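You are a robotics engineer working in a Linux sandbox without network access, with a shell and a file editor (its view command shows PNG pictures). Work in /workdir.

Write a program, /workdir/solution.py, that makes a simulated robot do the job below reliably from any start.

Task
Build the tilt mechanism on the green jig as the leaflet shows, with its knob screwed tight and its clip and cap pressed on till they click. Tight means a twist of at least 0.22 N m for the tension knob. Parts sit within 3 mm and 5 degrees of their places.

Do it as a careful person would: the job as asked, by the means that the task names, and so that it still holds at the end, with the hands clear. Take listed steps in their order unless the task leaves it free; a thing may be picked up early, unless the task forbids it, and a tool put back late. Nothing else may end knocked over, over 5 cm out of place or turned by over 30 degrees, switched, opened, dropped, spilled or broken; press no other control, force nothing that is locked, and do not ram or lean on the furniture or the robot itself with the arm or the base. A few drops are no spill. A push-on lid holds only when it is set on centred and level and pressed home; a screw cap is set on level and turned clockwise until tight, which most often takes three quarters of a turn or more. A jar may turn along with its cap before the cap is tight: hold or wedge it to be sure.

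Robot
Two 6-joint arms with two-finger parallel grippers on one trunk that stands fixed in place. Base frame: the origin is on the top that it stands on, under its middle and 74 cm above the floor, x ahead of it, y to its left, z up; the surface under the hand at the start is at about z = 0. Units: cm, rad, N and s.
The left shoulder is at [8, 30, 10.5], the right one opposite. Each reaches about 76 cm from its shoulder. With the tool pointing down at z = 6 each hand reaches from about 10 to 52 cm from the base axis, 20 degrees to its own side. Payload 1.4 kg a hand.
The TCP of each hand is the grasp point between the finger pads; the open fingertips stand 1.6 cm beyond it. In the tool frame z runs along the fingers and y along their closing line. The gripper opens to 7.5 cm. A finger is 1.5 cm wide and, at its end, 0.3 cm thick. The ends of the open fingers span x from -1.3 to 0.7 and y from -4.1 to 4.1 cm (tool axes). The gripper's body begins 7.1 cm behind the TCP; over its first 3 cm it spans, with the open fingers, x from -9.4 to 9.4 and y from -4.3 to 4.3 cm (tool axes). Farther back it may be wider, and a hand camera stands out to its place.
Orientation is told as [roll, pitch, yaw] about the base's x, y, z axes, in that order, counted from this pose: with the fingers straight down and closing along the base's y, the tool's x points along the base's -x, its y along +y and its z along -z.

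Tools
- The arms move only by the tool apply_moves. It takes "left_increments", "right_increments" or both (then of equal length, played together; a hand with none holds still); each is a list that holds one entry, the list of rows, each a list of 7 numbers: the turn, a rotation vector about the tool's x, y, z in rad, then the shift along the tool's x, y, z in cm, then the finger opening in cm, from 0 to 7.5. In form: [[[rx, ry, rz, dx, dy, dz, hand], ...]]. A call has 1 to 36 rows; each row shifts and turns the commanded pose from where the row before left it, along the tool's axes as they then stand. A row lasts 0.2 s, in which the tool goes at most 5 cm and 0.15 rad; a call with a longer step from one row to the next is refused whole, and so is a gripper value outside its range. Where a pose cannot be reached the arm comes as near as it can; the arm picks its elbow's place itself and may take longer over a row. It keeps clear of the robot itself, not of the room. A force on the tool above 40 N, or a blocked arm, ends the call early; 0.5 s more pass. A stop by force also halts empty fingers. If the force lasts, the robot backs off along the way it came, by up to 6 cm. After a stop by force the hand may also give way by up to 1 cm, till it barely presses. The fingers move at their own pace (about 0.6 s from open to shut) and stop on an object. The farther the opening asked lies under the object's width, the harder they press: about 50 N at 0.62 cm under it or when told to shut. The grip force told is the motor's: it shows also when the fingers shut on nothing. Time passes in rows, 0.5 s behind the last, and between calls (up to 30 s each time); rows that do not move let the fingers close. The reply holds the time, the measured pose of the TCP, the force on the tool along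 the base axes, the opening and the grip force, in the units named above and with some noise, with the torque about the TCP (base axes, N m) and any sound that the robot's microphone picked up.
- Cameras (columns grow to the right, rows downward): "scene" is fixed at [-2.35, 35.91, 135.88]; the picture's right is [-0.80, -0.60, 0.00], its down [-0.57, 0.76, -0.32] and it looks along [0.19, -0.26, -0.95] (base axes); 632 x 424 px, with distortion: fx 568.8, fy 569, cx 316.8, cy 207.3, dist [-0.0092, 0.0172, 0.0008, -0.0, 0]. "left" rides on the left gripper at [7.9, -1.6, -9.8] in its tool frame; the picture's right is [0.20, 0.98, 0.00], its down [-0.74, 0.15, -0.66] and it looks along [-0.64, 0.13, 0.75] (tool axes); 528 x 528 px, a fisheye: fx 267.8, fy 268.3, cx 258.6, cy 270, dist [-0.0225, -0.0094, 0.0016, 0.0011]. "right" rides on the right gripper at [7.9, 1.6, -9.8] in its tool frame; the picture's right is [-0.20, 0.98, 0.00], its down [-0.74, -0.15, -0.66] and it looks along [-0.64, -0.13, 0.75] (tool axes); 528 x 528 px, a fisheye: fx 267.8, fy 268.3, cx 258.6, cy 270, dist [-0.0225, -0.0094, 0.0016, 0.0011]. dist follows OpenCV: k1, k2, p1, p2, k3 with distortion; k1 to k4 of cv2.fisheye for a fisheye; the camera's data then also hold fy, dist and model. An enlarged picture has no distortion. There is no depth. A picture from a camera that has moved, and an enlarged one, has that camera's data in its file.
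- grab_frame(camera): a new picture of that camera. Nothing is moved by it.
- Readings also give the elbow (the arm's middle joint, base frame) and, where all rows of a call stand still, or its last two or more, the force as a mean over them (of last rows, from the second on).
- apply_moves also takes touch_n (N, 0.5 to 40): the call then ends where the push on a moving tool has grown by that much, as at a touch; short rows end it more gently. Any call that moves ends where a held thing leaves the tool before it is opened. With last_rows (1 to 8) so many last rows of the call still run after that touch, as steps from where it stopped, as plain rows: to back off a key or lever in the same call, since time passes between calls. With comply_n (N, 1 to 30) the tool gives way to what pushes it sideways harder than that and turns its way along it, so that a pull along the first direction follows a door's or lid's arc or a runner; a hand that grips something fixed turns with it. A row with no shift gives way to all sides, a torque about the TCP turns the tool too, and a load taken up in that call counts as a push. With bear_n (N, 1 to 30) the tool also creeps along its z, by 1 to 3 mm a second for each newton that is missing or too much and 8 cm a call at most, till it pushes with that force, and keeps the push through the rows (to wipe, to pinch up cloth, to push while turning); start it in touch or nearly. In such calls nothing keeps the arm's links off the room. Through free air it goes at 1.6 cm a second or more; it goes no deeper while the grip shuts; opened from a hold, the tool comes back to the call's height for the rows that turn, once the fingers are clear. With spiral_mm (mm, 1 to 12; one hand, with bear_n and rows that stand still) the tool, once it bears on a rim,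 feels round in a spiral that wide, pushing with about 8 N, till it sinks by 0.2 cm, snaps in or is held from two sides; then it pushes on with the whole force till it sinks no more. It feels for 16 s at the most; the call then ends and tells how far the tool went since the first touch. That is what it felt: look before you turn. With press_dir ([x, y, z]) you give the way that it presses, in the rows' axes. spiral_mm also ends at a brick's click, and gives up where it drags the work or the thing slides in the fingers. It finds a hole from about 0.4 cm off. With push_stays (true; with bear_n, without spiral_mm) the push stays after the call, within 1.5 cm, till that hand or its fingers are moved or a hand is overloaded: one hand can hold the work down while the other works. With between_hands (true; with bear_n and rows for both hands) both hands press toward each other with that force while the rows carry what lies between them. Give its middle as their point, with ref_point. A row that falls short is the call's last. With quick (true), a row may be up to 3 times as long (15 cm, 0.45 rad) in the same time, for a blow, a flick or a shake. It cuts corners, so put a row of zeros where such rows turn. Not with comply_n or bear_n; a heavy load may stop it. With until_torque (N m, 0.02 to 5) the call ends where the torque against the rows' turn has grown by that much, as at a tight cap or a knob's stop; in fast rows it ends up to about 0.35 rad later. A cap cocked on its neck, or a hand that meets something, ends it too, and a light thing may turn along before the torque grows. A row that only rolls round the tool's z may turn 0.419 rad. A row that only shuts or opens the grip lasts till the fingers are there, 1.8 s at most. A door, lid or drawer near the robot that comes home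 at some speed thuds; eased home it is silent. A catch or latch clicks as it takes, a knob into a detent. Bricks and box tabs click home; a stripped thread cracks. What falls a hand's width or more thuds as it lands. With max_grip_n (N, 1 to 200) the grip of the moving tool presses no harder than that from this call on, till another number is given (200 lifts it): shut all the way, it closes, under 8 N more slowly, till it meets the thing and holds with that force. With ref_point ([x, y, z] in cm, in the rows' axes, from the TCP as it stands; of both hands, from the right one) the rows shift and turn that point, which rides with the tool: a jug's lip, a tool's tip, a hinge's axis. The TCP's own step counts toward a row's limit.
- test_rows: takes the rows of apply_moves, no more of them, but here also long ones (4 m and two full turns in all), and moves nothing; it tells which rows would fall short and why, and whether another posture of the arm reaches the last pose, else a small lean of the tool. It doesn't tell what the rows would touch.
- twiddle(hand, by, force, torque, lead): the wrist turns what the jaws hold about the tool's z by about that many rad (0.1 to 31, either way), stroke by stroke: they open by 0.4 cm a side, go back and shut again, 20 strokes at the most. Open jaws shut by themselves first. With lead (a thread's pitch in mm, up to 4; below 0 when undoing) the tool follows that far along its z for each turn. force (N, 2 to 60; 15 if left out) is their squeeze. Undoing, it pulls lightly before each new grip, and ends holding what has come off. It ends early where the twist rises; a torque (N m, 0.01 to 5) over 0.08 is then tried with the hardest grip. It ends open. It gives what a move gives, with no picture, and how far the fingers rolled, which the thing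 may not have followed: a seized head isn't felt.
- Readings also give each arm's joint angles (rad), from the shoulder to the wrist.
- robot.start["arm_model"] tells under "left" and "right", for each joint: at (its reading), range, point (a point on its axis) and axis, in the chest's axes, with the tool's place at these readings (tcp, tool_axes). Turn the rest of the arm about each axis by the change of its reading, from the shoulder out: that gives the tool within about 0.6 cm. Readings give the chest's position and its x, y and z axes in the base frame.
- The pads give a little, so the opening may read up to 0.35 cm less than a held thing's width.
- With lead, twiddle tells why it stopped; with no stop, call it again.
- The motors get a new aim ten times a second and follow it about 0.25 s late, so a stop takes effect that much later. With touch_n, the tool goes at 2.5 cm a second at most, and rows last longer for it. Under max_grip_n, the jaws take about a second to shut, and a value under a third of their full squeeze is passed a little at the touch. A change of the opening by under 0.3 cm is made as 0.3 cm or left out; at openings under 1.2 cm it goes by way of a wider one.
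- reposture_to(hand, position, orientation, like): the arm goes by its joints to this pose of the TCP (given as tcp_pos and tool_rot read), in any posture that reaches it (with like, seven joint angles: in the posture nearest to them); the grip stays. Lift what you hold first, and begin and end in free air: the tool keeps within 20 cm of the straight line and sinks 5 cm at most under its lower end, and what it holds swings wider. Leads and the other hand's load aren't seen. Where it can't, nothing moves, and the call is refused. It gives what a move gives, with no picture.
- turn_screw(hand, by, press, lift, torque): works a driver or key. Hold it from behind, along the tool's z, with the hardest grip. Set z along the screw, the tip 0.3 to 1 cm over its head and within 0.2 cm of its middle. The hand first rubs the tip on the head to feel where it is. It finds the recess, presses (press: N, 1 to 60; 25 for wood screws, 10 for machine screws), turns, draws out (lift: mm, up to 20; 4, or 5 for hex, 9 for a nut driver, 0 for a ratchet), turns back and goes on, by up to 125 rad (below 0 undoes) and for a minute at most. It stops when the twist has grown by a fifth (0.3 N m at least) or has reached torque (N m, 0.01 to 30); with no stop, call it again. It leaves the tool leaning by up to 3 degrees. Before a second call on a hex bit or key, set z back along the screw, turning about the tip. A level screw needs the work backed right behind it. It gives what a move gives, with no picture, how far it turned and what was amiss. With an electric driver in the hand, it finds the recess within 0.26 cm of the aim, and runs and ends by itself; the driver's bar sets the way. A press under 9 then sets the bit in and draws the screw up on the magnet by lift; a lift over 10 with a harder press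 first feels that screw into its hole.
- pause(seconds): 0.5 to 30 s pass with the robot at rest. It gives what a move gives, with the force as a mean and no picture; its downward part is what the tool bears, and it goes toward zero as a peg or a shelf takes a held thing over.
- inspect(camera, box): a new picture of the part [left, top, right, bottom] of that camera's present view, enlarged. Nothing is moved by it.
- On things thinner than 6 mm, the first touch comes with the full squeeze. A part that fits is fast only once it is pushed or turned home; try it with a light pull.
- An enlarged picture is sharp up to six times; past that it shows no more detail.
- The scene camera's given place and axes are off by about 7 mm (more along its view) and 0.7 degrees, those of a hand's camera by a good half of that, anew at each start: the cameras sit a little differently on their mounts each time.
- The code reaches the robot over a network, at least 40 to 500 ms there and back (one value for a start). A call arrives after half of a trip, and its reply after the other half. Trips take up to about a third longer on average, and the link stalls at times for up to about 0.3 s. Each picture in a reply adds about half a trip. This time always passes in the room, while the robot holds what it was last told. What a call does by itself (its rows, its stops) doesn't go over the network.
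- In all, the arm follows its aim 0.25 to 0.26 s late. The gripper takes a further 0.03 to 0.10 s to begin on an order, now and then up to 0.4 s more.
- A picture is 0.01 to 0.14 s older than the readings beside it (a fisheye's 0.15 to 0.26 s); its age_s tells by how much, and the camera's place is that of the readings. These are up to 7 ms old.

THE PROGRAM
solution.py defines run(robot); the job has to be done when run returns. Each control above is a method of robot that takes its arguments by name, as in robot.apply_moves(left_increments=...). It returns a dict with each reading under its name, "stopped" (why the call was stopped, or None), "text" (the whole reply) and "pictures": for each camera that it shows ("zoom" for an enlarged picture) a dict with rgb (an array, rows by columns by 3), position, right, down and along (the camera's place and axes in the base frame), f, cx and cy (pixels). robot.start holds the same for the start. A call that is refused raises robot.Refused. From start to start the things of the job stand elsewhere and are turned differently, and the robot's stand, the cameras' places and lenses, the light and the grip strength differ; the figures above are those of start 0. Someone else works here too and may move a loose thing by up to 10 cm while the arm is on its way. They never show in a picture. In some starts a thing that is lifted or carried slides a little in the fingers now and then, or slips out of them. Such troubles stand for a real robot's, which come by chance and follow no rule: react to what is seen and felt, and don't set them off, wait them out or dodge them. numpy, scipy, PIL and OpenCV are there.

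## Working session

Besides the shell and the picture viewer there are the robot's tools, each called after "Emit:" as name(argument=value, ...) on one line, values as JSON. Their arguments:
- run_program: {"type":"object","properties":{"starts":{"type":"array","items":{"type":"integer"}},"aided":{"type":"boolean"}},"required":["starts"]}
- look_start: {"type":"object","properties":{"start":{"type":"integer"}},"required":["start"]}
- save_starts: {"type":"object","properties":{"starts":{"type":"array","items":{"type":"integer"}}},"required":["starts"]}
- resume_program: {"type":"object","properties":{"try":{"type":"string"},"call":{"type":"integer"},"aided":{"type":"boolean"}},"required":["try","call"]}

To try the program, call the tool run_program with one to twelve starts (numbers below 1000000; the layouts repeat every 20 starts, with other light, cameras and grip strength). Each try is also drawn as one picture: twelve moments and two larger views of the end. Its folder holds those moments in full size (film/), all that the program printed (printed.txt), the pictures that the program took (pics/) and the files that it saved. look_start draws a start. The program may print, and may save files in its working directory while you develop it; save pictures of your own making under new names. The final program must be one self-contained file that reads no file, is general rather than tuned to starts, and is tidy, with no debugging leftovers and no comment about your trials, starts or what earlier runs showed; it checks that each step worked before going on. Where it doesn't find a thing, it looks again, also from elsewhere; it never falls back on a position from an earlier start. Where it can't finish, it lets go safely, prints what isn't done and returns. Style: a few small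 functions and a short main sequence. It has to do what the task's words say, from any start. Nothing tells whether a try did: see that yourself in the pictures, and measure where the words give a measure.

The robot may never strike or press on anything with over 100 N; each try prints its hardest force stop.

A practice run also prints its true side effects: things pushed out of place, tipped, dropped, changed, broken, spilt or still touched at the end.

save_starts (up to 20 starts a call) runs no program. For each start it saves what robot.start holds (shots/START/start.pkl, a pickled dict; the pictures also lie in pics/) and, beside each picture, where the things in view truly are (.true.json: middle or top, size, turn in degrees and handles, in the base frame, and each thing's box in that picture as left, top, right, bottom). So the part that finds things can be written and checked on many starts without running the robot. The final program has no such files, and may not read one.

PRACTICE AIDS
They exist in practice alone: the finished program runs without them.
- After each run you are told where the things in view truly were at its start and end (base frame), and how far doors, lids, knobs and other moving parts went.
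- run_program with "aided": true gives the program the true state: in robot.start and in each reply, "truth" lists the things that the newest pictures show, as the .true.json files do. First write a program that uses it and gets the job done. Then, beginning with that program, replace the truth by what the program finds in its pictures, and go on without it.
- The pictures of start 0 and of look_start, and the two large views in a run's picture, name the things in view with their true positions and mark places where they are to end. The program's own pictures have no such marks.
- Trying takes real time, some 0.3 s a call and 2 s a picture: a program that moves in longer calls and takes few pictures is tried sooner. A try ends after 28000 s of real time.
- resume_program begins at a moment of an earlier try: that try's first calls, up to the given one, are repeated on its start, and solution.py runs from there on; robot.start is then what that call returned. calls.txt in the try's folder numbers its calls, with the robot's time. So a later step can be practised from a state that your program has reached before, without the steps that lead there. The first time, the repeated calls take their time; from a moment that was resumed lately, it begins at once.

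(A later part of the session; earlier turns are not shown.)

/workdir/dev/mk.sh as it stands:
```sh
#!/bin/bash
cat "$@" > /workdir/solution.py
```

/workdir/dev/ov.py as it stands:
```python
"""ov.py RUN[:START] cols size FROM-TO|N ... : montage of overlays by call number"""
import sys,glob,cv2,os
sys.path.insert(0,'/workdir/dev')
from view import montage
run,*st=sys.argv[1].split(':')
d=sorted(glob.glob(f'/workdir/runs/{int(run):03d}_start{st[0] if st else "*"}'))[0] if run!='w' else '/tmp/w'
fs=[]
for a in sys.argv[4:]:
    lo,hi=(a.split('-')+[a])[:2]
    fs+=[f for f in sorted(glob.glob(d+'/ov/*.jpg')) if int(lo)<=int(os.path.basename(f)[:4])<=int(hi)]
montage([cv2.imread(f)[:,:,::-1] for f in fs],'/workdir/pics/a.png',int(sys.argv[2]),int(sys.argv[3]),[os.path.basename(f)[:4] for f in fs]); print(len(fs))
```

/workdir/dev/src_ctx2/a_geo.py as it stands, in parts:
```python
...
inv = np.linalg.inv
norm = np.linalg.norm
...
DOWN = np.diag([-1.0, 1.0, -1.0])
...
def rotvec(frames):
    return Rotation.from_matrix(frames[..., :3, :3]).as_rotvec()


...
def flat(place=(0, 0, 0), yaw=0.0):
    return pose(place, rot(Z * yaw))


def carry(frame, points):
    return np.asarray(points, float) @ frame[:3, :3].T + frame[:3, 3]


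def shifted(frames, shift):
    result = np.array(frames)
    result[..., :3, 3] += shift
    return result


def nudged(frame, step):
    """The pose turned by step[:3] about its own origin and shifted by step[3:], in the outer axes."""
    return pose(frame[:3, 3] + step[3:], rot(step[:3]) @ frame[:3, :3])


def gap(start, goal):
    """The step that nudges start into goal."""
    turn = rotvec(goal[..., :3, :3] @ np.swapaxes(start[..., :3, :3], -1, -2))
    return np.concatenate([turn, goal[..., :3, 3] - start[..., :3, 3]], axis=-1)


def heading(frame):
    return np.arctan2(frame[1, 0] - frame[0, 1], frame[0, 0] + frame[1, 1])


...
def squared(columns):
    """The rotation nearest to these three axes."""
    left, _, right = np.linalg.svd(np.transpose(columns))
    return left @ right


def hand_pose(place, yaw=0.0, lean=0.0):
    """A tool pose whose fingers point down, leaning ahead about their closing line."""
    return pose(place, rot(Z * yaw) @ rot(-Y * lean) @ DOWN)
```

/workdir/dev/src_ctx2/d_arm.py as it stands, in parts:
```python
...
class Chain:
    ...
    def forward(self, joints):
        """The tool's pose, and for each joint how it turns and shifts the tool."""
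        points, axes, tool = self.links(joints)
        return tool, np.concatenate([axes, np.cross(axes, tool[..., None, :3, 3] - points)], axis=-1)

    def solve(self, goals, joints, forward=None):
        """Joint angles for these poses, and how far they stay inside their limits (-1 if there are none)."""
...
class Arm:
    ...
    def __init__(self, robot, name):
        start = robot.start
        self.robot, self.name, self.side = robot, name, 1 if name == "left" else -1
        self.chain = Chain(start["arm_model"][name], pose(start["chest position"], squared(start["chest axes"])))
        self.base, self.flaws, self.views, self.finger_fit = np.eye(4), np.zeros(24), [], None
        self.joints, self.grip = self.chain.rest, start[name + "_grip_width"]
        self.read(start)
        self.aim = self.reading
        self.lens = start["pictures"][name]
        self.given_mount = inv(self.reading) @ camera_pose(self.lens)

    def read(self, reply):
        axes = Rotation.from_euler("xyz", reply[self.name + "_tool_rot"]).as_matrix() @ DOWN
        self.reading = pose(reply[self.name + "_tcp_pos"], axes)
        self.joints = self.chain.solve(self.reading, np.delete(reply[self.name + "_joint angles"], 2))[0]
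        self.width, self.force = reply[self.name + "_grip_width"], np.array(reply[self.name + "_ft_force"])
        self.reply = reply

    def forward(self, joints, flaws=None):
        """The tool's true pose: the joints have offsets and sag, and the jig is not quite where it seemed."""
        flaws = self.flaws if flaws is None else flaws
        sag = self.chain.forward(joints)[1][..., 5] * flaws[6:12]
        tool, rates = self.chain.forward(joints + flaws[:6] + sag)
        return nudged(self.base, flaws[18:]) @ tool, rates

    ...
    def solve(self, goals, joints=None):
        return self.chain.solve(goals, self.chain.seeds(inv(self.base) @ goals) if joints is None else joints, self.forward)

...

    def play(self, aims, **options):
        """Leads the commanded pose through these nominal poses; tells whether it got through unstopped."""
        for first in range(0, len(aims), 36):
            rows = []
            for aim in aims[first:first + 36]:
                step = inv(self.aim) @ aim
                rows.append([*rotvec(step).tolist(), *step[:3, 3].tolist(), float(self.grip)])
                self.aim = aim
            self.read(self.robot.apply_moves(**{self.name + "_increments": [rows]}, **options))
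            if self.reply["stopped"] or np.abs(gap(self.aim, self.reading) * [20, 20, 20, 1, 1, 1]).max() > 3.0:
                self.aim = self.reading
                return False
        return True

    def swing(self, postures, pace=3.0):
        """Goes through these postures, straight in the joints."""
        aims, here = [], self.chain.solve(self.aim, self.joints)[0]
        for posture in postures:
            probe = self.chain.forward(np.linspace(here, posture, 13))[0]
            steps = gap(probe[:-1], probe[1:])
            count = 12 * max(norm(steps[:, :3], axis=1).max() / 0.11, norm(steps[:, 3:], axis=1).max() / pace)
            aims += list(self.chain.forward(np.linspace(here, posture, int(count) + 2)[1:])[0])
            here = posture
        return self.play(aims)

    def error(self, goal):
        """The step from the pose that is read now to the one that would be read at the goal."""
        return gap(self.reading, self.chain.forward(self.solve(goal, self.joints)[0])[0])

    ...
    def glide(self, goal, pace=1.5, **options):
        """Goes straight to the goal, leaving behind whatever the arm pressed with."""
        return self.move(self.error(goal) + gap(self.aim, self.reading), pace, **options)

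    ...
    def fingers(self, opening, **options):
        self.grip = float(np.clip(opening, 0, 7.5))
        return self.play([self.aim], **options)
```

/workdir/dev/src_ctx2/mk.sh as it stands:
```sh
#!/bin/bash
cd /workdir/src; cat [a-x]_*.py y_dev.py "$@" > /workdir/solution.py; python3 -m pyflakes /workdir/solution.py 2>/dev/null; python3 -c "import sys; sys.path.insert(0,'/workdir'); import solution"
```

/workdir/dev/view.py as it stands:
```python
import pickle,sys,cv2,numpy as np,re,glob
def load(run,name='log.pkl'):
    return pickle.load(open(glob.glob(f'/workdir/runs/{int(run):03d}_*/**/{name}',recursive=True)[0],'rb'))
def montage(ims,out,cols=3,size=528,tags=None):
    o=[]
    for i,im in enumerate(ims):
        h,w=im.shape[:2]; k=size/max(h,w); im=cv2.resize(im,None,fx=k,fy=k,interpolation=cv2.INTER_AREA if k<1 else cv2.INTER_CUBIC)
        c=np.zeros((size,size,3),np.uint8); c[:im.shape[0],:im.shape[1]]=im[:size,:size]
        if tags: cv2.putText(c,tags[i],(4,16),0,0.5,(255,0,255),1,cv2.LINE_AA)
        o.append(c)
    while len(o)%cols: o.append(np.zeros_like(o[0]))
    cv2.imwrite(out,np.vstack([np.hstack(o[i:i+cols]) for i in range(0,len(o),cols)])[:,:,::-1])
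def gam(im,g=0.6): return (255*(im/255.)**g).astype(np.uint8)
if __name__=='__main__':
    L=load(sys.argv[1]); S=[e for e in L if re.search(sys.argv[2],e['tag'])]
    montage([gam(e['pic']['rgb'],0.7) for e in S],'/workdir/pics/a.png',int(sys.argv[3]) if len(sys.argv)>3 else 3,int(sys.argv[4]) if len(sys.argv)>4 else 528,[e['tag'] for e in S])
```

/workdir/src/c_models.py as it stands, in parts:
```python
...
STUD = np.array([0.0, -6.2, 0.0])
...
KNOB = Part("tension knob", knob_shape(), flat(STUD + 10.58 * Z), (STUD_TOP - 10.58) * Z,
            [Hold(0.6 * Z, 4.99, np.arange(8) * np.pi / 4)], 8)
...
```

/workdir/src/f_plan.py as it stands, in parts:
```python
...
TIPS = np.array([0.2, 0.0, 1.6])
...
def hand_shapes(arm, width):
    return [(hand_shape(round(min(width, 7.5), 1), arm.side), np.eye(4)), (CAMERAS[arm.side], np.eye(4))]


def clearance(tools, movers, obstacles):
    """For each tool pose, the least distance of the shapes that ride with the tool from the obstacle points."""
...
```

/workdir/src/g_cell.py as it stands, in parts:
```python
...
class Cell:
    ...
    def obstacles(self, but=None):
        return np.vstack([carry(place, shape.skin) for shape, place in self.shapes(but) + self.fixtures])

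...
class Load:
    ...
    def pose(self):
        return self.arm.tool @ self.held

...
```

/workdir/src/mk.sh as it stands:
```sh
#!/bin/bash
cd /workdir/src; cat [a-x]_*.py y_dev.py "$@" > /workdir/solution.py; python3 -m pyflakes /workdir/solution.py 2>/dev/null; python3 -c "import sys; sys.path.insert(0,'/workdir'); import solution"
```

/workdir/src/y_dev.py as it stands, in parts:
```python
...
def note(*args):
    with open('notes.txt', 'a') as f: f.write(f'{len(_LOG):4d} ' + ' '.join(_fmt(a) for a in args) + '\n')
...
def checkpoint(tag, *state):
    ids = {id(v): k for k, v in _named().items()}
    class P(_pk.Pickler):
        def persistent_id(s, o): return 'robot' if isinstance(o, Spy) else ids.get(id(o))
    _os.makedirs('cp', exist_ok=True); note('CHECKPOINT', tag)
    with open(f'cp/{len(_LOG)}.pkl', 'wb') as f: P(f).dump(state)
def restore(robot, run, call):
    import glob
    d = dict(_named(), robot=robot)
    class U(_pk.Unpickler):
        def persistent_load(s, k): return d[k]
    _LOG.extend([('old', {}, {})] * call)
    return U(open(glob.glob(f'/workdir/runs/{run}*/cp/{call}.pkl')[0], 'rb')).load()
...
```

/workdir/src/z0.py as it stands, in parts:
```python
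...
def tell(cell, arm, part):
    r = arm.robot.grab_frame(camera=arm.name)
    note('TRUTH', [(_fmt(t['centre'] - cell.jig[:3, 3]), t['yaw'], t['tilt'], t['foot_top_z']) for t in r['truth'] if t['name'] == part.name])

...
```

```bash
cd /workdir; sed -n '/CHECKPOINT rubber stop$/,$p' runs/012_start0/notes.txt | sed -E 's/off \[[^]]*\]//' | awk '{ if ($2=="push" && $5<0.25) next; print }' | cut -c1-170 | head -190
```

```text
  71 CHECKPOINT rubber stop
  71 plan rubber stop 0.15 left 2.20 -0.45 0.15 [0.00 7.40 1.30]
  77 sight rubber stop 0.97 [-0.03 -0.17 0.00 -0.02 0.00 0.02] 0.02
  80 sight rubber stop 0.96 [-0.01 -0.13 0.00 -0.00 -0.02 -0.00] 0.01
  83 grip 1.88 50.40 [-3.00 1.70 0.80] [0.21 -0.01 2.08]
  86 sight rubber stop 0.38 [0.04 0.17 0.00 0.08 -0.03 0.05] 2.38
  86 in hand [0.03 0.28 -0.06 -0.08 -0.00 -0.03] 1.88 [1.20 -0.10 -1.70]
  91 align 0.87 0.42 jig [-0.02 -0.18 -0.23 -0.20 -0.08 0.02] held [0.03 0.08 -0.02 0.00 0.00 -0.00] miss [0.19 0.16 0.68]
  96 align 0.88 0.41 jig [-0.05 -0.29 -0.26 -0.18 -0.09 0.05] held [0.02 0.07 -0.01 0.00 0.00 -0.00] miss [-0.05 0.06 -0.04]
  96 CHECKPOINT rubber stop aligned
 100    push 0.11 lag 0.27  [-1.50 0.70 2.80] 2.08
 101    push -0.10 lag 0.34  [-3.00 2.70 3.10] 2.20
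 101    press -0.10 lag 0.34  [-3.00 2.70 3.10] 2.20
 102    press -0.16 lag 0.58  [0.30 0.30 9.80] 2.20
 105 TRUTH [('[0.00 7.50 2.20]', -150.0, 8, [1.2, 3.1])]
 110 sight rubber stop 0.99 [-0.10 -0.09 -0.00 0.06 0.02 0.00] 1.35
 111 TRUTH [('[0.00 7.40 2.00]', -150.0, 0, [1.3, 2.8])]
 111 CHECKPOINT height lever
 111 plan height lever 1.31 left 1.97 -1.24 0.25 [0.00 4.02 1.30]
 117 sight height lever 0.67 [-0.06 -0.16 -0.32 -0.38 0.27 0.03] 0.03
 121 sight height lever 0.70 [0.34 0.22 -0.36 0.05 -0.22 0.03] 0.06
 125 grip 2.12 50.40 [-0.60 0.20 0.00] [0.28 -0.00 1.88]
 129 sight height lever 0.70 [-0.12 -0.20 -0.28 0.03 -0.12 0.05] 2.43
 129 in hand [-0.08 -0.18 0.31 -0.13 -0.02 -0.02] 2.12 [0.00 -0.30 -3.00]
 134 align 0.94 0.51 jig [0.14 -0.16 0.12 -0.01 0.08 -0.03] held [0.08 -0.35 -0.03 -0.02 0.02 -0.03] miss [0.07 -0.05 0.51]
 138 align 0.95 0.53 jig [0.15 -0.25 0.12 -0.02 0.07 -0.02] held [0.02 -0.02 -0.02 0.00 0.00 -0.00] miss [0.04 -0.02 0.09]
 138 CHECKPOINT height lever aligned
 143    push 0.10 lag 0.40  [3.30 -3.20 8.50] 2.12
 144    push 0.10 lag 0.40  [1.50 -1.70 7.00] 2.12
 145    push 0.11 lag 0.41  [2.70 -3.70 7.00] 2.12
 146    push 0.10 lag 0.40  [-2.60 3.40 2.80] 2.12
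 147    push 0.08 lag 0.38  [-5.80 5.60 2.50] 2.12
 147    press 0.08 lag 0.38  [-5.80 5.60 2.50] 2.12
 148    press 0.03 lag 0.63  [1.90 -1.90 10.70] 2.12
 151 TRUTH [('[-5.40 4.00 2.00]', -90.0, 0, [1.3, 2.8])]
 157 sight height lever 0.71 [0.05 -0.24 -0.94 -0.04 -0.17 0.05] 1.34
 158 TRUTH [('[-5.40 4.00 2.00]', -90.0, 0, [1.3, 2.7])]
 158 CHECKPOINT rocker housing
 158 plan rocker housing 2.91 left 3.73 1.88 0.25 [-22.00 12.00 0.00]
 164 sight rocker housing 0.90 [0.56 0.84 -0.08 -0.40 0.05 -0.12] -0.12
 168 sight rocker housing 0.79 [0.04 0.19 -0.08 -0.00 -0.09 -0.06] -0.18
 173 grip 3.76 50.50 [-5.90 0.00 1.70] [-9.06 -5.14 2.30]
 177 sight rocker housing 0.85 [-1.15 -0.75 0.29 -0.00 -0.07 -0.04] 1.95
 177 in hand [0.37 1.28 -0.05 0.11 -0.01 0.12] 3.76 [5.90 1.60 -3.10]
 184 plan rocker housing 0.52 left 3.73 -1.05 0.45 [0.00 -6.20 2.80]
 190 sight rocker housing 0.89 [-0.08 -0.23 0.63 0.10 -0.06 0.08] 0.08
 194 sight rocker housing 0.84 [0.12 0.07 -0.25 -0.07 -0.06 -0.06] 0.02
 197 grip 3.66 49.50 [-2.10 2.10 -0.10] [-0.89 -9.77 5.45]
 201 sight rocker housing 0.88 [-0.05 0.02 0.04 0.04 -0.05 0.04] 2.14
 201 in hand [0.02 -0.03 -0.05 -0.07 -0.01 0.00] 3.66 [-0.40 -1.70 -6.60]
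 206 align 0.96 0.85 jig [-0.13 -0.10 0.29 0.13 0.08 0.10] held [0.04 -0.07 -0.16 -0.04 0.01 0.00] miss [-0.66 0.57 -0.25]
 217 align 0.95 0.81 jig [-0.12 -0.23 0.21 0.07 0.02 0.06] held [0.02 0.01 0.08 0.00 0.00 0.01] miss [0.11 0.03 -0.08]
 217 CHECKPOINT rocker housing aligned
 233 align 0.90 0.85 jig [0.05 -0.35 0.27 0.04 -0.03 0.09] held [-0.06 0.04 0.01 -0.00 0.01 0.01] miss [-0.05 0.15 0.17]
 240 align 0.91 0.85 jig [-0.04 -0.40 0.06 0.02 -0.10 0.09] held [-0.02 0.01 -0.06 -0.01 0.00 0.00] miss [0.01 0.14 -0.02]
 250 align 0.91 0.85 jig [-0.05 -0.39 0.15 0.01 -0.12 0.09] held [-0.03 -0.00 0.02 0.01 -0.00 0.00] miss [0.03 0.08 -0.08]
 257    push -0.07 lag 0.32  [2.50 -0.60 5.60] 3.66
 257    press -0.07 lag -0.05  [2.50 -0.60 5.60] 3.66
 258    press -0.13 lag 0.19  [0.30 2.10 8.30] 3.66
 259    press -0.18 lag 0.42  [0.50 0.20 12.20] 3.64
 260    press -0.25 lag 0.65  [-1.00 2.40 16.00] 3.64
 263 TRUTH [('[0.00 0.00 5.40]', -90.0, 1, [2.7, 8.0])]
 269 sight rocker housing 0.90 [0.14 0.04 -0.15 -0.08 0.14 0.00] 2.90
 270 TRUTH [('[0.10 0.00 5.40]', -90.0, 0, [2.8, 8.0])]
 270 CHECKPOINT pivot pin
 270 plan pivot pin 1.52 right 1.80 -0.19 0.45 [-3.30 -0.47 4.00]
 277 sight pivot pin 0.79 [-0.01 -0.08 -0.13 -0.13 0.11 0.00] 2.60
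 281 sight pivot pin 0.80 [-0.00 -0.01 -0.19 -0.02 -0.07 -0.03] 2.57
 286 grip 1.66 50.10 [-1.00 0.00 0.50] [-0.94 0.00 1.48]
 290 sight pivot pin 0.83 [-0.03 0.02 0.09 0.01 -0.01 0.02] 5.04
 290 in hand [-0.06 0.01 -0.20 -0.02 0.00 0.02] 1.66 [-0.10 2.00 -1.60]
 295 align 0.89 0.83 jig [0.38 -0.04 0.01 -0.01 0.08 0.16] held [-0.04 -0.54 -0.30 -0.01 -0.00 0.02] miss [-0.80 -0.00 -0.14]
 303 align 0.88 0.82 jig [0.35 -0.11 -0.04 -0.00 0.07 0.18] held [0.00 -0.08 0.02 -0.01 -0.00 0.01] miss [0.04 -0.08 -0.06]
 303 CHECKPOINT pivot pin aligned
 321    push 1.85 lag 0.27  [-3.60 -3.70 -1.40] 1.66
 322    push 1.56 lag 0.26  [-3.40 -1.30 -1.40] 1.66
 324    push 1.00 lag 0.31  [-3.40 -3.60 -2.00] 1.66
 325    push 0.76 lag 0.31  [-3.90 -2.90 -2.40] 1.66
 326    push 0.51 lag 0.30  [-0.40 0.10 -2.10] 1.66
 327    push 0.21 lag 0.25  [-4.20 -4.50 -2.20] 1.66
 328    push 0.10 lag 0.43  [-5.30 -3.10 -1.70] 1.66
 328    press 0.10 lag 0.43  [-5.30 -3.10 -1.70] 1.66
 329    press 0.07 lag 0.70  [-7.10 -4.10 -0.90] 1.66
 332 TRUTH [('[0.00 -0.50 4.00]', -90.0, 91, [2.9, 5.2])]
 338 sight pivot pin 0.68 [0.00 -0.01 0.24 -0.23 0.06 -0.05] 4.12
 339 TRUTH [('[0.00 -0.50 3.90]', -90.0, 90, [2.9, 5.0])]
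 339 CHECKPOINT pin clip
 339 plan pin clip 1.08 right 2.37 -0.19 0.45 [3.85 -0.47 1.30]
 344 sight pin clip 0.63 [-0.18 0.02 -1.32 -0.13 -0.19 -0.05] 0.95
 347 sight pin clip 0.62 [-0.17 0.01 -1.41 0.05 -0.04 -0.07] 0.87
 351 grip 2.34 50.00 [-1.00 -0.60 0.40] [2.17 -0.03 5.71]
 354 sight pin clip 0.72 [0.16 0.60 0.04 -0.02 -0.03 0.03] 3.30
 354 in hand [-0.03 0.62 -0.03 0.00 -0.04 -0.03] 2.34 [-0.60 0.30 -2.20]
 359 align 0.95 0.74 jig [0.12 -0.24 0.01 0.03 -0.16 -0.05] held [0.16 0.27 -0.23 -0.00 -0.01 -0.00] miss [-0.11 0.22 0.42]
 364 align 0.92 0.75 jig [0.14 -0.19 0.01 0.01 -0.19 -0.04] held [0.15 -0.00 -0.01 -0.00 -0.00 0.00] miss [-0.02 0.08 -0.09]
 364 CHECKPOINT pin clip aligned
 370    press 1.32 lag -0.10  [4.90 4.20 1.30] 2.32
 371    press 0.97 lag -0.15  [4.00 2.80 1.50] 2.32
 372    press 0.75 lag -0.07  [2.20 1.70 1.20] 2.32
 373    press 0.37 lag -0.15  [4.70 4.30 0.70] 2.32
 374    press 0.13 lag -0.09  [1.50 3.00 0.70] 2.32
 375    press 0.03 lag 0.10  [3.80 3.60 4.70] 2.32
 376    press -0.02 lag 0.35  [2.70 3.30 7.60] 2.32
 377    press -0.11 lag 0.56  [2.40 2.10 10.60] 2.32
 378    >> apply_moves heard: snap
 378    press -0.24 lag 0.73  [0.90 1.10 13.60] 2.32
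 379    press -0.30 lag 0.97  [-1.00 1.80 18.20] 2.32
 380    press -0.35 lag 1.22  [-2.70 -0.40 20.00] 2.32
 381    press -0.45 lag 1.42  [-4.60 -0.70 23.20] 2.32
 382    press -0.53 lag 1.64  [-5.60 -1.10 25.40] 2.32
 383    press -0.84 lag 1.63  [-6.30 -1.70 25.90] 2.32
 386 TRUTH [('[3.80 -0.50 4.10]', -88.0, 1, [1.3, 6.9])]
 391 sight pin clip 0.72 [0.03 0.02 -0.82 0.00 0.22 0.02] 1.29
 392 TRUTH [('[3.80 -0.50 4.10]', -88.0, 0, [1.3, 6.9])]
 392 CHECKPOINT spring cup
 392 plan spring cup 1.17 right 4.20 0.96 0.35 [0.00 -6.20 5.38]
 397 sight spring cup 0.85 [0.25 -0.06 -0.00 -0.11 0.34 0.09] 0.09
 400 sight spring cup 0.92 [0.24 0.01 0.00 -0.02 -0.02 0.03] 0.12
 404 grip 4.04 50.40 [-1.00 -1.70 -0.60] [0.31 0.02 1.91]
 407 sight spring cup 0.87 [0.47 0.09 -0.00 -0.03 -0.02 0.02] 2.66
 407 in hand [-0.26 -0.28 0.12 0.03 0.01 -0.03] 4.04 [1.50 -0.90 -2.50]
 412 align 0.87 0.76 jig [0.16 -0.18 -0.09 -0.00 -0.00 -0.05] held [-0.07 -0.04 0.11 0.01 0.00 -0.00] miss [-0.10 0.13 0.49]
 418 align 0.84 0.76 jig [0.23 -0.19 -0.11 0.02 -0.06 -0.05] held [-0.02 -0.01 0.03 0.00 0.00 -0.00] miss [-0.02 0.07 -0.06]
 418 CHECKPOINT spring cup aligned
 423    push 5.18 lag 0.28  [-5.80 -2.70 -3.30] 4.04
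 424    push 5.03 lag 0.40  [0.00 -0.50 0.90] 4.04
 425    push 4.80 lag 0.32  [0.80 0.30 0.70] 4.04
 426    push 4.55 lag 0.30  [2.50 1.10 1.00] 4.04
 427    push 4.27 lag 0.27  [1.60 1.50 0.60] 4.04
 428    push 4.03 lag 0.31  [4.40 2.90 1.30] 4.04
 429    push 3.80 lag 0.32  [4.20 3.10 2.60] 4.04
 432    push 2.83 lag 0.27  [3.30 2.10 1.10] 4.04
 433    push 2.57 lag 0.29  [1.80 2.20 1.20] 4.04
 434    push 2.33 lag 0.31  [2.40 2.80 1.90] 4.04
 435    push 2.09 lag 0.31  [1.00 1.40 1.10] 4.04
 436    push 1.87 lag 0.33  [1.10 0.50 1.70] 4.04
 437    push 1.61 lag 0.29  [0.90 0.90 1.20] 4.04
 438    push 1.33 lag 0.27  [3.20 2.30 1.20] 4.04
 439    push 1.09 lag 0.31  [3.20 1.80 0.80] 4.04
 440    push 0.91 lag 0.37  [-0.10 0.60 0.20] 4.04
 441    push 0.75 lag 0.39  [0.60 -0.10 1.30] 4.04
 442    push 0.56 lag 0.36  [-0.80 -0.60 0.00] 4.04
 443    push 0.36 lag 0.35  [-1.40 0.10 0.80] 4.04
 444    push 0.25 lag 0.44  [0.20 0.40 2.10] 4.04
 445    press 0.03 lag 0.05  [3.40 3.20 2.90] 4.04
 446    press -0.04 lag 0.29  [3.20 2.80 8.10] 4.04
 447    press -0.11 lag 0.52  [2.40 1.40 12.80] 4.04
 450 TRUTH [('[0.10 -6.20 6.00]', -150.0, 0, [5.4, 6.6])]
 455 sight spring cup 0.94 [-0.02 0.01 -0.00 0.12 0.09 0.02] 5.32
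 456 TRUTH [('[0.10 -6.20 6.00]', -150.0, 0, [5.4, 6.6])]
 456 CHECKPOINT tension spring
 456 plan tension spring 1.18 right 3.40 0.79 0.35 [0.00 -6.20 5.68]
 461 sight tension spring 0.63 [0.08 0.22 0.00 -0.04 0.55 0.02] 0.02
 465 sight tension spring 0.61 [0.13 -0.00 -0.00 -0.02 0.03 0.01] 0.03
 470 grip 3.24 50.20 [0.10 0.80 1.30] [0.66 0.04 2.89]
 473 sight tension spring 0.56 [0.59 -0.30 -0.00 -0.03 -0.04 -0.06] 2.58
 473 in hand [-0.19 -0.51 0.07 0.08 0.00 0.03] 3.24 [0.30 -0.40 -3.10]
 478 align 0.87 0.58 jig [0.20 -0.14 0.23 -0.13 0.10 -0.04] held [-0.08 0.36 0.11 0.03 -0.01 0.03] miss [0.00 -0.17 0.54]
 483 align 0.85 0.55 jig [0.21 -0.23 0.20 -0.11 0.14 -0.02] held [-0.06 0.41 0.09 -0.00 -0.00 0.05] miss [0.02 0.00 -0.11]
 483 CHECKPOINT tension spring aligned
 499    press -0.05 lag 0.16  [-1.10 0.00 -0.60] 3.24
 500    press -0.28 lag 0.23  [0.50 0.80 2.20] 3.24
 501    press -0.37 lag 0.44  [2.70 2.70 9.70] 3.24
 502    press -0.42 lag 0.70  [2.80 1.50 13.00] 3.24
 505 TRUTH [('[-0.10 -6.30 7.70]', -120.0, 1, [5.7, 9.7])]
 510 sight tension spring 0.69 [0.17 -0.05 0.00 0.08 -0.23 0.01] 5.65
 511 TRUTH [('[-0.10 -6.30 7.70]', -120.0, 0, [5.7, 9.7])]
 511 CHECKPOINT thrust disc
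 511 plan thrust disc 0.90 right 3.80 -0.65 0.35 [0.00 -6.20 9.68]
 516 sight thrust disc 0.97 [-0.31 0.01 0.00 -0.31 -0.17 -0.01] -0.01
 520 sight thrust disc 1.00 [-0.26 -0.00 0.00 0.01 0.12 -0.03] -0.03
 525 grip 3.56 50.20 [-1.00 1.10 -0.30] [0.30 0.02 1.90]
 528 sight thrust disc 0.95 [-0.48 -0.30 0.00 0.06 -0.03 0.06] 2.66
 528 in hand [0.19 -0.53 -0.07 -0.08 0.01 -0.04] 3.56 [-0.40 -0.90 -1.50]
 533 align 0.94 0.87 jig [-0.01 -0.09 0.01 -0.06 -0.01 -0.02] held [0.01 0.10 -0.02 0.00 -0.00 0.02] miss [0.08 -0.26 0.51]
 539 align 0.95 0.89 jig [-0.02 -0.08 0.14 -0.12 0.06 -0.01] held [0.00 -0.11 -0.01 -0.01 0.00 0.01] miss [-0.01 -0.05 -0.01]
 539 CHECKPOINT thrust disc aligned
 546    push -0.05 lag 0.35  [4.00 2.00 8.30] 3.56
 546    press -0.05 lag 0.35  [4.00 2.00 8.30] 3.56
 547    press -0.12 lag 0.58  [1.80 1.50 11.90] 3.56
 550 TRUTH [('[0.00 -6.20 10.10]', -76.0, 0, [9.7, 10.6])]
 555 sight thrust disc 0.96 [0.06 -0.10 0.00 0.15 -0.09 0.03] 9.70
 556 TRUTH [('[0.00 -6.20 10.10]', -76.0, 0, [9.7, 10.6])]
 556 plan tension knob 0.37 right 4.99 -0.17 0.35 [0.00 -6.20 10.58]
 561 sight tension knob 0.36 [0.17 0.19 4.84 -0.23 -0.16 -0.14] -0.14
 564 sight tension knob 0.56 [-0.06 0.19 -2.30 0.23 0.07 -0.15] -0.29
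 568 grip 4.84 49.40 [1.10 0.30 -0.80] [0.42 -0.02 2.21]
 571 sight tension knob 0.68 [0.26 -0.30 -0.78 0.11 -0.03 0.13] 2.16
 571 in hand [-0.02 -0.26 0.84 -0.14 -0.01 -0.08] 4.84 [-0.40 0.60 -2.50]
 576 align 0.89 0.72 jig [0.02 0.19 0.17 -0.12 0.03 -0.01] held [0.14 0.02 0.39 0.01 -0.00 -0.00] miss [0.07 -0.22 0.54]
```

```bash
cd /workdir; tail -22 runs/012_start0/notes.txt | cut -c1-200; python3 dev/ov.py 12 4 400 260-263 330-333 384-392 588-592
```

```text
 556 TRUTH [('[0.00 -6.20 10.10]', -76.0, 0, [9.7, 10.6])]
 556 plan tension knob 0.37 right 4.99 -0.17 0.35 [0.00 -6.20 10.58]
 561 sight tension knob 0.36 [0.17 0.19 4.84 -0.23 -0.16 -0.14] -0.14
 564 sight tension knob 0.56 [-0.06 0.19 -2.30 0.23 0.07 -0.15] -0.29
 568 grip 4.84 49.40 [1.10 0.30 -0.80] [0.42 -0.02 2.21]
 571 sight tension knob 0.68 [0.26 -0.30 -0.78 0.11 -0.03 0.13] 2.16
 571 in hand [-0.02 -0.26 0.84 -0.14 -0.01 -0.08] 4.84 [-0.40 0.60 -2.50]
 576 align 0.89 0.72 jig [0.02 0.19 0.17 -0.12 0.03 -0.01] held [0.14 0.02 0.39 0.01 -0.00 -0.00] miss [0.07 -0.22 0.54]
 582 align 0.90 0.74 jig [0.00 0.17 0.25 -0.13 0.07 -0.00] held [0.17 -0.06 0.32 -0.01 -0.00 0.00] miss [0.01 -0.12 -0.02]
 582 CHECKPOINT knob aligned
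 582    push 1.25 lag 0.09 off [0.10 -0.08 -0.37 0.01 -0.12 1.25] [4.90 2.50 1.90] 4.84
 583    push 0.80 lag 0.10 off [0.19 -0.15 -0.31 0.04 -0.09 0.80] [3.20 2.70 0.40] 4.84
 584    push 0.69 lag 0.44 off [0.28 -0.38 -0.30 0.03 -0.09 0.69] [0.20 -0.80 4.50] 4.84
 585    push 0.67 lag 0.42 off [0.02 -0.51 -0.33 0.05 -0.09 0.67] [1.30 0.90 7.30] 4.84
 586    push 0.47 lag 0.22 off [0.48 -0.41 -0.20 0.11 0.04 0.47] [1.20 1.00 1.40] 4.84
 587    push 0.16 lag 0.24 off [0.57 -0.49 -0.14 0.16 0.16 0.15] [-0.90 -1.90 -1.30] 4.84
 588    push -0.07 lag 0.32 off [0.55 -0.33 -0.22 0.15 0.06 -0.08] [3.10 2.10 5.50] 4.84
 588    press 0.53 lag 0.32 off [0.55 -0.33 -0.22 0.15 0.06 0.52] [3.10 2.10 5.50] 4.84
 589    press 0.48 lag 0.57 off [0.78 -0.68 -0.31 0.14 0.05 0.47] [3.30 2.20 11.40] 4.84
 592 TRUTH [('[0.00 -6.20 12.80]', 88.0, 0, [11.3, 14.3])]
 592 CHECKPOINT knob on
 592 real time 534.79 cpu 30.46
5
```

View /workdir/pics/a.png

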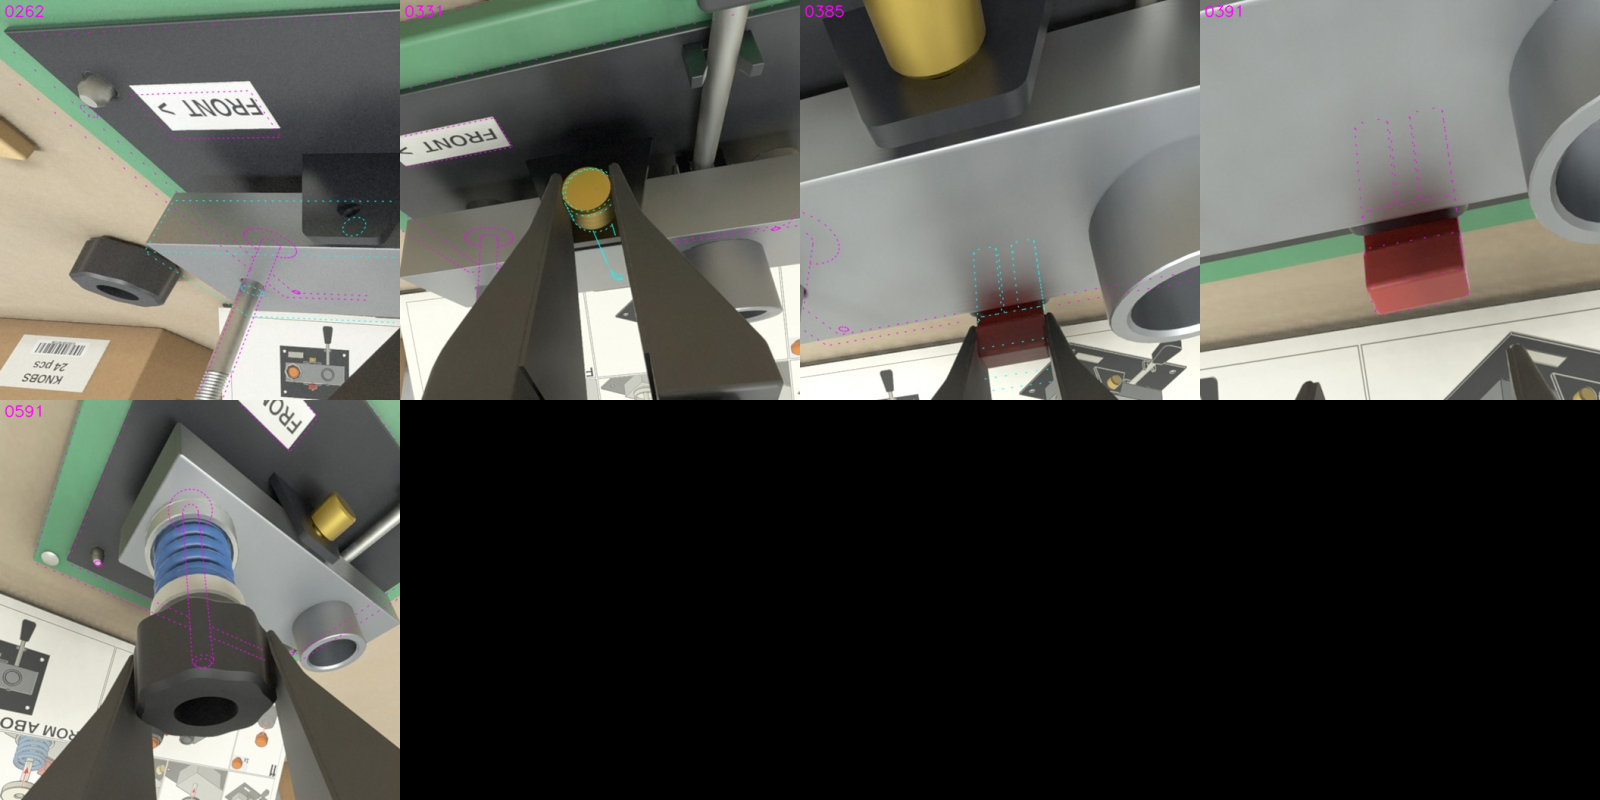

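```bash
cd /workdir/src; python3 - <<'E'
s=open('d_arm.py').read()
s=s.replace('''    def error(self, goal):''','''    def trace(self, tools, **options):
        """Leads the tool through these true poses, one to a row."""
        return self.play(self.chain.forward(self.solve(tools, np.tile(self.joints, (len(tools), 1)))[0])[0], **options)

    def error(self, goal):''')
open('d_arm.py','w').write(s)
E
cat > z2.py <<'E'
def circling(load, tool, angles):
    axis = load.jig @ pose(STUD)
    return np.array([axis @ flat(yaw=angle) @ inv(axis) @ tool for angle in angles])
def job(robot):
    cell, load = restore(robot, '012', 592); arm = load.arm
    def rep(tag):
        note(tag, 'yaw', np.degrees(heading(arm.tool @ pose(axes=DOWN))), 'lag', gap(arm.reading, arm.aim), 'tips', carry(arm.tool, TIPS), arm.force, np.array(arm.reply['right_wrist_torque']), arm.width)
    angles = np.arange(-12, 13) * np.pi / 24
    for lean in (.35, .45, .55):
        tools = np.array([load.jig @ hand_pose(STUD + 11.9 * Z, .58 + a, lean) @ pose(-TIPS) for a in angles])
        note(lean, arm.solve(tools)[1], clearance(tools, hand_shapes(arm, 6), cell.obstacles(KNOB)))
    rep('start')
    now = heading(arm.tool @ pose(axes=DOWN))
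    tool = shifted(arm.tool, -0.4 * Z)
    arm.trace(circling(load, tool, np.linspace(0, -0.3 - now, 8)[1:]), until_torque=0.3); rep('turned'); tell(cell, arm, KNOB)
    for stroke in range(26):
        arm.glide(arm.tool)
        arm.fingers(6.0); tell(cell, arm, KNOB)
        tool = load.jig @ hand_pose(STUD + 11.9 * Z, .58, 0.45) @ pose(-TIPS)
        arm.swing(arm.solve(circling(load, tool, np.linspace(-0.8, 0.9, 6)))[0]); rep('back')
        checkpoint('stroke', cell, load)
        arm.fingers(0, max_grip_n=25); rep('shut')
        free = arm.trace(circling(load, shifted(tool, -0.3 * Z), np.linspace(0.9, -0.9, 16)[1:]), until_torque=0.3); rep('turned')
        r = robot.grab_frame(camera='right')
        if not free and [t for t in r['truth'] if t['name'] == KNOB.name][0]['foot_top_z'][0] < 10.7: break
    tell(cell, arm, KNOB)
    checkpoint('tight', cell, load)
E
./mk.sh z0.py z2.py
```

```text
(no output)
```

Emit:
resume_program(try="012_start0", call=592, aided=true)

```text
start 0: the program crashed; ended at 632 s after 1 calls; force stops 0; side effects: tm knob is still touched; picture: runs/013_start0/film.png
truly, at the start (base frame, cm): rubber stop middle [30.2, 16.3, 0.7], turned -146.0 degrees; height lever middle [27.5, 36.7, 0.7], turned -161.0 degrees; rocker housing middle [49.9, 32.4, 2.6], turned 78.0 degrees; pivot pin middle [34.2, -20.2, 2.6], turned -101.0 degrees; spring cup middle [21.8, -9.9, 0.6], turned -140.0 degrees; tension spring middle [9.6, -15.9, 2.0], turned -120.0 degrees; thrust disc middle [27.1, -36.6, 0.5], turned -142.0 degrees; pin clip middle [33.4, -24.9, 3.8], turned -101.0 degrees; tension knob middle [47.5, -23.8, 1.5], turned 35.0 degrees; knob cap middle [22.3, -1.3, 0.9], turned 166.0 degrees; pin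 rest middle [33.9, -22.6, 1.4], turned -101.0 degrees; mounting plate middle [41.4, -2.0, 6.6], turned -90.0 degrees; stock box middle [69.9, 45.0, 4.5], turned -87.0 degrees; stock box middle [68.9, -48.0, 5.0], turned -92.0 degrees; tilt mechanism leaflet middle [65.0, -2.6, 13.3], turned -92.0 degrees
truly, at the end (base frame, cm): rubber stop middle [41.4, 5.3, 2.0], turned -150.0 degrees; height lever middle [36.0, 2.0, 2.0], turned -90.0 degrees; rocker housing middle [41.5, -2.0, 5.4], turned -90.0 degrees; pivot pin middle [41.4, -2.5, 3.9], turned -90.0 degrees; spring cup middle [41.4, -8.3, 6.0], turned -149.0 degrees; tension spring middle [41.3, -8.3, 7.7], turned -120.0 degrees; thrust disc middle [41.4, -8.2, 10.1], turned -76.0 degrees; pin clip middle [45.2, -2.5, 4.1], turned -88.0 degrees; tension knob middle [41.4, -8.2, 12.8], turned 88.0 degrees; knob cap middle [22.3, -1.3, 0.9], turned 166.0 degrees; mounting plate middle [41.4, -2.0, 6.6], turned -90.0 degrees; pin rest middle [33.9, -22.6, 1.4], turned -101.0 degrees; tilt mechanism leaflet middle [65.0, -2.6, 13.3], turned -92.0 degrees
Traceback (most recent call last):
  File "solution.py", line 1197, in run
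    try: job(spy)
         ~~~^^^^^
  File "solution.py", line 1214, in job
    arm.trace(circling(load, tool, np.linspace(0, -0.3 - now, 8)[1:]), until_torque=0.3); rep('turned'); tell(cell, arm, KNOB)
    ~~~~~~~~~^^^^^^^^^^^^^^^^^^^^^^^^^^^^^^^^^^^^^^^^^^^^^^^^^^^^^^^^^^^^^^^^^^^^^^^^^^^
  File "solution.py", line 692, in trace
    return self.play(self.chain.forward(self.solve(tools, np.tile(self.joints, (len(tools), 1)))[0])[0], **options)
           ~~~~~~~~~^^^^^^^^^^^^^^^^^^^^^^^^^^^^^^^^^^^^^^^^^^^^^^^^^^^^^^^^^^^^^^^^^^^^^^^^^^^^^^^^^^^^^^^^^^^^^^^
  File "solution.py", line 673, in play
    self.read(self.robot.apply_moves(**{self.name + "_increments": [rows]}, **options))
              ~~~~~~~~~~~~~~~~~~~~~~^^^^^^^^^^^^^^^^^^^^^^^^^^^^^^^^^^^^^^^^^^^^^^^^^^
  File "solution.py", line 1108, in call
    r = getattr(s.robot, name)(**kw)
Refused: row 1 steps farther than a row can; nothing moved
```

```bash
cd /workdir/src; cat ../runs/013_start0/notes.txt | cut -c1-400; python3 - <<'E'
s=open('d_arm.py').read()
old=s[s.index('    def play(self'):s.index('    def swing(self')]
new='''    def play(self, aims, **options):
        """Leads the commanded pose through these nominal poses; tells whether it got through unstopped."""
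        rows = []
        for aim in aims:
            step = gap(self.aim, aim)
            count = int(max(norm(step[:3]) / 0.14, norm(step[3:]) / 4.5)) + 1
            for _ in range(count):
                row = inv(self.aim) @ nudged(self.aim, step / count)
                rows.append(([*rotvec(row).tolist(), *row[:3, 3].tolist(), self.grip], self.aim @ row))
                self.aim = self.aim @ row
        for first in range(0, len(rows), 36):
            steps, aims = zip(*rows[first:first + 36])
            self.read(self.robot.apply_moves(**{self.name + "_increments": [list(steps)]}, **options))
            if self.reply["stopped"] or np.abs(gap(aims[-1], self.reading) * [20, 20, 20, 1, 1, 1]).max() > 3.0:
                self.aim = self.reading
                return False
        self.aim = pose(self.aim[:3, 3], squared(self.aim[:3, :3].T))
        return True

'''
s=s.replace(old,new)
s=s.replace('self.chain.rest, start[name + "_grip_width"]','self.chain.rest, 7.5')
open('d_arm.py','w').write(s)
E
./mk.sh z0.py z2.py
```

```text
 592 0.35 [-0.04 0.03 0.09 0.16 0.21 0.27 0.31 0.35 0.39 0.41 0.43 0.44 0.44 0.44 0.42 0.40 0.37 0.33 0.29 0.24 0.18 0.12 0.06 -0.01 -0.08] [1.17 1.26 1.26 1.19 1.18 1.19 1.26 1.17 1.16 1.25 1.16 1.15 1.25 1.23 1.31 1.22 1.13 1.15 1.21 1.12 1.18 1.20 1.12 1.21 1.18]
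 592 0.45 [-0.06 0.04 0.13 0.21 0.29 0.37 0.43 0.48 0.53 0.56 0.59 0.60 0.60 0.60 0.58 0.55 0.51 0.46 0.40 0.33 0.25 0.17 0.08 -0.01 -0.11] [1.15 1.19 1.26 1.19 1.13 1.19 1.19 1.09 1.16 1.18 1.07 1.15 1.25 1.22 1.25 1.14 1.07 1.15 1.12 1.09 1.18 1.11 1.12 1.21 1.18]
 592 0.55 [-0.08 0.04 0.16 0.27 0.37 0.46 0.54 0.61 0.67 0.71 0.74 0.76 0.76 0.75 0.73 0.69 0.64 0.58 0.50 0.42 0.32 0.21 0.10 -0.02 -0.15] [1.15 1.11 1.24 1.12 1.13 1.19 1.11 1.09 1.16 1.09 1.07 1.15 1.25 1.22 1.19 1.05 1.07 1.15 1.03 1.09 1.15 1.06 1.12 1.21 1.18]
 592 start yaw 46.97 lag [-0.44 0.22 0.09 -0.16 0.03 -0.56] tips [0.01 -6.10 11.57] [3.00 1.10 9.00] [0.12 0.30 0.02] 4.84
 592 real time 364.29 cpu 0.76
```

Emit:
resume_program(try="012_start0", call=592, aided=true)

```text
start 0: the program ran to its end; ended at 899 s after 150 calls; force stops 0; side effects: tm knob is still touched; picture: runs/014_start0/film.png
truly, at the start (base frame, cm): rubber stop middle [30.2, 16.3, 0.7], turned -146.0 degrees; height lever middle [27.5, 36.7, 0.7], turned -161.0 degrees; rocker housing middle [49.9, 32.4, 2.6], turned 78.0 degrees; pivot pin middle [34.2, -20.2, 2.6], turned -101.0 degrees; spring cup middle [21.8, -9.9, 0.6], turned -140.0 degrees; tension spring middle [9.6, -15.9, 2.0], turned -120.0 degrees; thrust disc middle [27.1, -36.6, 0.5], turned -142.0 degrees; pin clip middle [33.4, -24.9, 3.8], turned -101.0 degrees; tension knob middle [47.5, -23.8, 1.5], turned 35.0 degrees; knob cap middle [22.3, -1.3, 0.9], turned 166.0 degrees; pin rest middle [33.9, -22.6, 1.4], turned -101.0 degrees; mounting plate middle [41.4, -2.0, 6.6], turned -90.0 degrees; stock box middle [69.9, 45.0, 4.5], turned -87.0 degrees; stock box middle [68.9, -48.0, 5.0], turned -92.0 degrees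; tilt mechanism leaflet middle [65.0, -2.6, 13.3], turned -92.0 degrees
truly, at the end (base frame, cm): height lever middle [36.0, 1.9, 2.0], turned -90.0 degrees; rocker housing middle [41.4, -2.0, 5.4], turned -90.0 degrees; pivot pin middle [41.3, -2.5, 3.9], turned -90.0 degrees; spring cup middle [41.3, -8.3, 6.0], turned -149.0 degrees; tension spring middle [41.3, -8.3, 7.7], turned -120.0 degrees; thrust disc middle [41.4, -8.2, 10.1], turned -76.0 degrees; pin clip middle [45.2, -2.6, 4.1], turned -88.0 degrees; tension knob middle [41.3, -8.2, 12.1], turned 76.0 degrees; knob cap middle [22.3, -1.3, 0.9], turned 166.0 degrees; mounting plate middle [41.4, -2.0, 6.6], turned -90.0 degrees; pin rest middle [33.9, -22.6, 1.4], turned -101.0 degrees; tilt mechanism leaflet middle [65.0, -2.6, 13.3], turned -92.0 degrees
```

```bash
cd /workdir; grep -v -E "CHECKPOINT| back | shut " runs/014_start0/notes.txt | tail -n +4 | cut -c1-260 | awk 'NR<14 || NR>34'; tail -12 runs/014_start0/notes.txt | cut -c1-200
```

```text
 592 start yaw 46.97 lag [-0.44 0.22 0.09 -0.16 0.03 -0.56] tips [0.01 -6.10 11.57] [3.00 1.10 9.00] [0.12 0.30 0.02] 4.84
 593 turned yaw -16.40 lag [-0.17 0.10 -0.79 -0.01 0.10 -0.43] tips [0.00 -6.27 11.60] [-4.00 -3.20 2.40] [-0.03 0.19 0.03] 4.84
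 594 TRUTH [('[0.00 -6.20 12.80]', 25.0, 0, [11.3, 14.3])]
 597 TRUTH [('[0.00 -6.20 12.80]', 25.0, 0, [11.3, 14.3])]
 600 turned yaw -17.96 lag [-0.25 -0.16 -0.16 0.06 0.15 -0.40] tips [-0.12 -6.27 12.00] [-4.10 -3.80 1.10] [0.11 -0.11 0.07] 4.64
 604 TRUTH [('[0.00 -6.20 12.80]', -79.0, 0, [11.3, 14.3])]
 607 turned yaw -17.67 lag [-0.22 -0.05 -0.44 -0.00 0.15 -0.44] tips [-0.06 -6.27 12.04] [-5.40 -5.00 1.90] [0.02 0.05 0.11] 4.60
 611 TRUTH [('[0.00 -6.20 12.70]', 179.0, 0, [11.2, 14.2])]
 614 turned yaw -17.73 lag [-0.25 -0.16 -0.39 0.07 0.09 -0.43] tips [-0.13 -6.21 12.03] [-4.20 -5.20 1.30] [0.25 -0.07 0.07] 4.82
 618 TRUTH [('[0.00 -6.20 12.70]', 77.0, 0, [11.2, 14.2])]
 621 turned yaw -17.07 lag [-0.12 -0.08 -1.02 0.05 0.14 -0.42] tips [-0.11 -6.25 12.02] [-6.00 -4.80 2.30] [0.03 0.01 0.09] 4.78
 625 TRUTH [('[0.00 -6.20 12.70]', -26.0, 0, [11.2, 14.2])]
 628 turned yaw -17.07 lag [-0.01 0.31 -1.02 -0.00 0.19 -0.40] tips [-0.05 -6.31 12.00] [-3.60 -3.80 0.60] [-0.15 0.18 0.09] 4.50
 705 turned yaw -16.85 lag [0.41 0.84 -1.18 0.10 0.25 -0.59] tips [-0.14 -6.38 12.19] [-3.10 -2.20 -0.10] [-0.47 0.30 0.13] 4.44
 709 TRUTH [('[0.00 -6.30 12.20]', -173.0, 0, [10.7, 13.7])]
 712 turned yaw -18.02 lag [-0.09 0.39 -0.10 0.14 0.14 -0.62] tips [-0.19 -6.26 12.22] [-5.20 -5.00 0.30] [0.11 -0.06 0.06] 4.68
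 716 TRUTH [('[0.00 -6.20 12.20]', 84.0, 0, [10.7, 13.7])]
 719 turned yaw -17.28 lag [0.42 0.48 -0.73 0.18 0.14 -0.64] tips [-0.23 -6.27 12.25] [-4.40 -2.60 0.10] [-0.19 0.17 0.05] 4.78
 723 TRUTH [('[-0.10 -6.20 12.20]', -19.0, 0, [10.7, 13.7])]
 726 turned yaw -17.17 lag [0.45 0.59 -0.85 0.10 0.22 -0.68] tips [-0.14 -6.35 12.29] [-3.50 -2.30 2.80] [-0.21 0.20 0.12] 4.62
 730 TRUTH [('[-0.10 -6.20 12.10]', -122.0, 0, [10.6, 13.6])]
 733 turned yaw -17.30 lag [-0.01 0.31 -0.79 0.19 0.15 -0.67] tips [-0.24 -6.27 12.27] [-0.30 0.10 1.80] [-0.10 0.09 0.14] 4.46
 737 TRUTH [('[-0.10 -6.20 12.10]', 136.0, 0, [10.6, 13.6])]
 740    >> apply_moves stopped in row 10 (right hand): the torque grew by the amount asked; the commanded pose is now the measured one
 740 turned yaw 24.17 lag [0.00 0.00 0.00 0.00 0.00 0.00] tips [-0.20 -6.26 12.29] [0.70 0.70 0.80] [0.01 0.05 -0.14] 4.74
 742 TRUTH [('[-0.10 -6.20 12.10]', 76.0, 0, [10.6, 13.6])]
 742 real time 256.00 cpu 1.85
 731 CHECKPOINT stroke
 732 shut yaw 84.91 lag [0.25 0.53 0.23 0.06 0.25 -0.43] tips [-0.10 -6.38 12.33] [6.70 3.40 5.70] [-0.17 0.26 0.03] 4.48
 733 turned yaw -17.30 lag [-0.01 0.31 -0.79 0.19 0.15 -0.67] tips [-0.24 -6.27 12.27] [-0.30 0.10 1.80] [-0.10 0.09 0.14] 4.46
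 737 TRUTH [('[-0.10 -6.20 12.10]', 136.0, 0, [10.6, 13.6])]
 738 back yaw 84.48 lag [0.37 0.63 0.68 0.12 0.24 -0.47] tips [-0.16 -6.38 12.36] [-5.70 -2.50 -2.40] [-0.02 -0.01 -0.04] 5.96
 738 CHECKPOINT stroke
 739 shut yaw 85.19 lag [0.31 0.53 -0.06 0.08 0.17 -0.46] tips [-0.13 -6.30 12.36] [-7.20 -1.60 -0.70] [0.13 -0.41 -0.08] 4.76
 740    >> apply_moves stopped in row 10 (right hand): the torque grew by the amount asked; the commanded pose is now the measured one
 740 turned yaw 24.17 lag [0.00 0.00 0.00 0.00 0.00 0.00] tips [-0.20 -6.26 12.29] [0.70 0.70 0.80] [0.01 0.05 -0.14] 4.74
 742 TRUTH [('[-0.10 -6.20 12.10]', 76.0, 0, [10.6, 13.6])]
 742 CHECKPOINT tight
 742 real time 256.00 cpu 1.85
```

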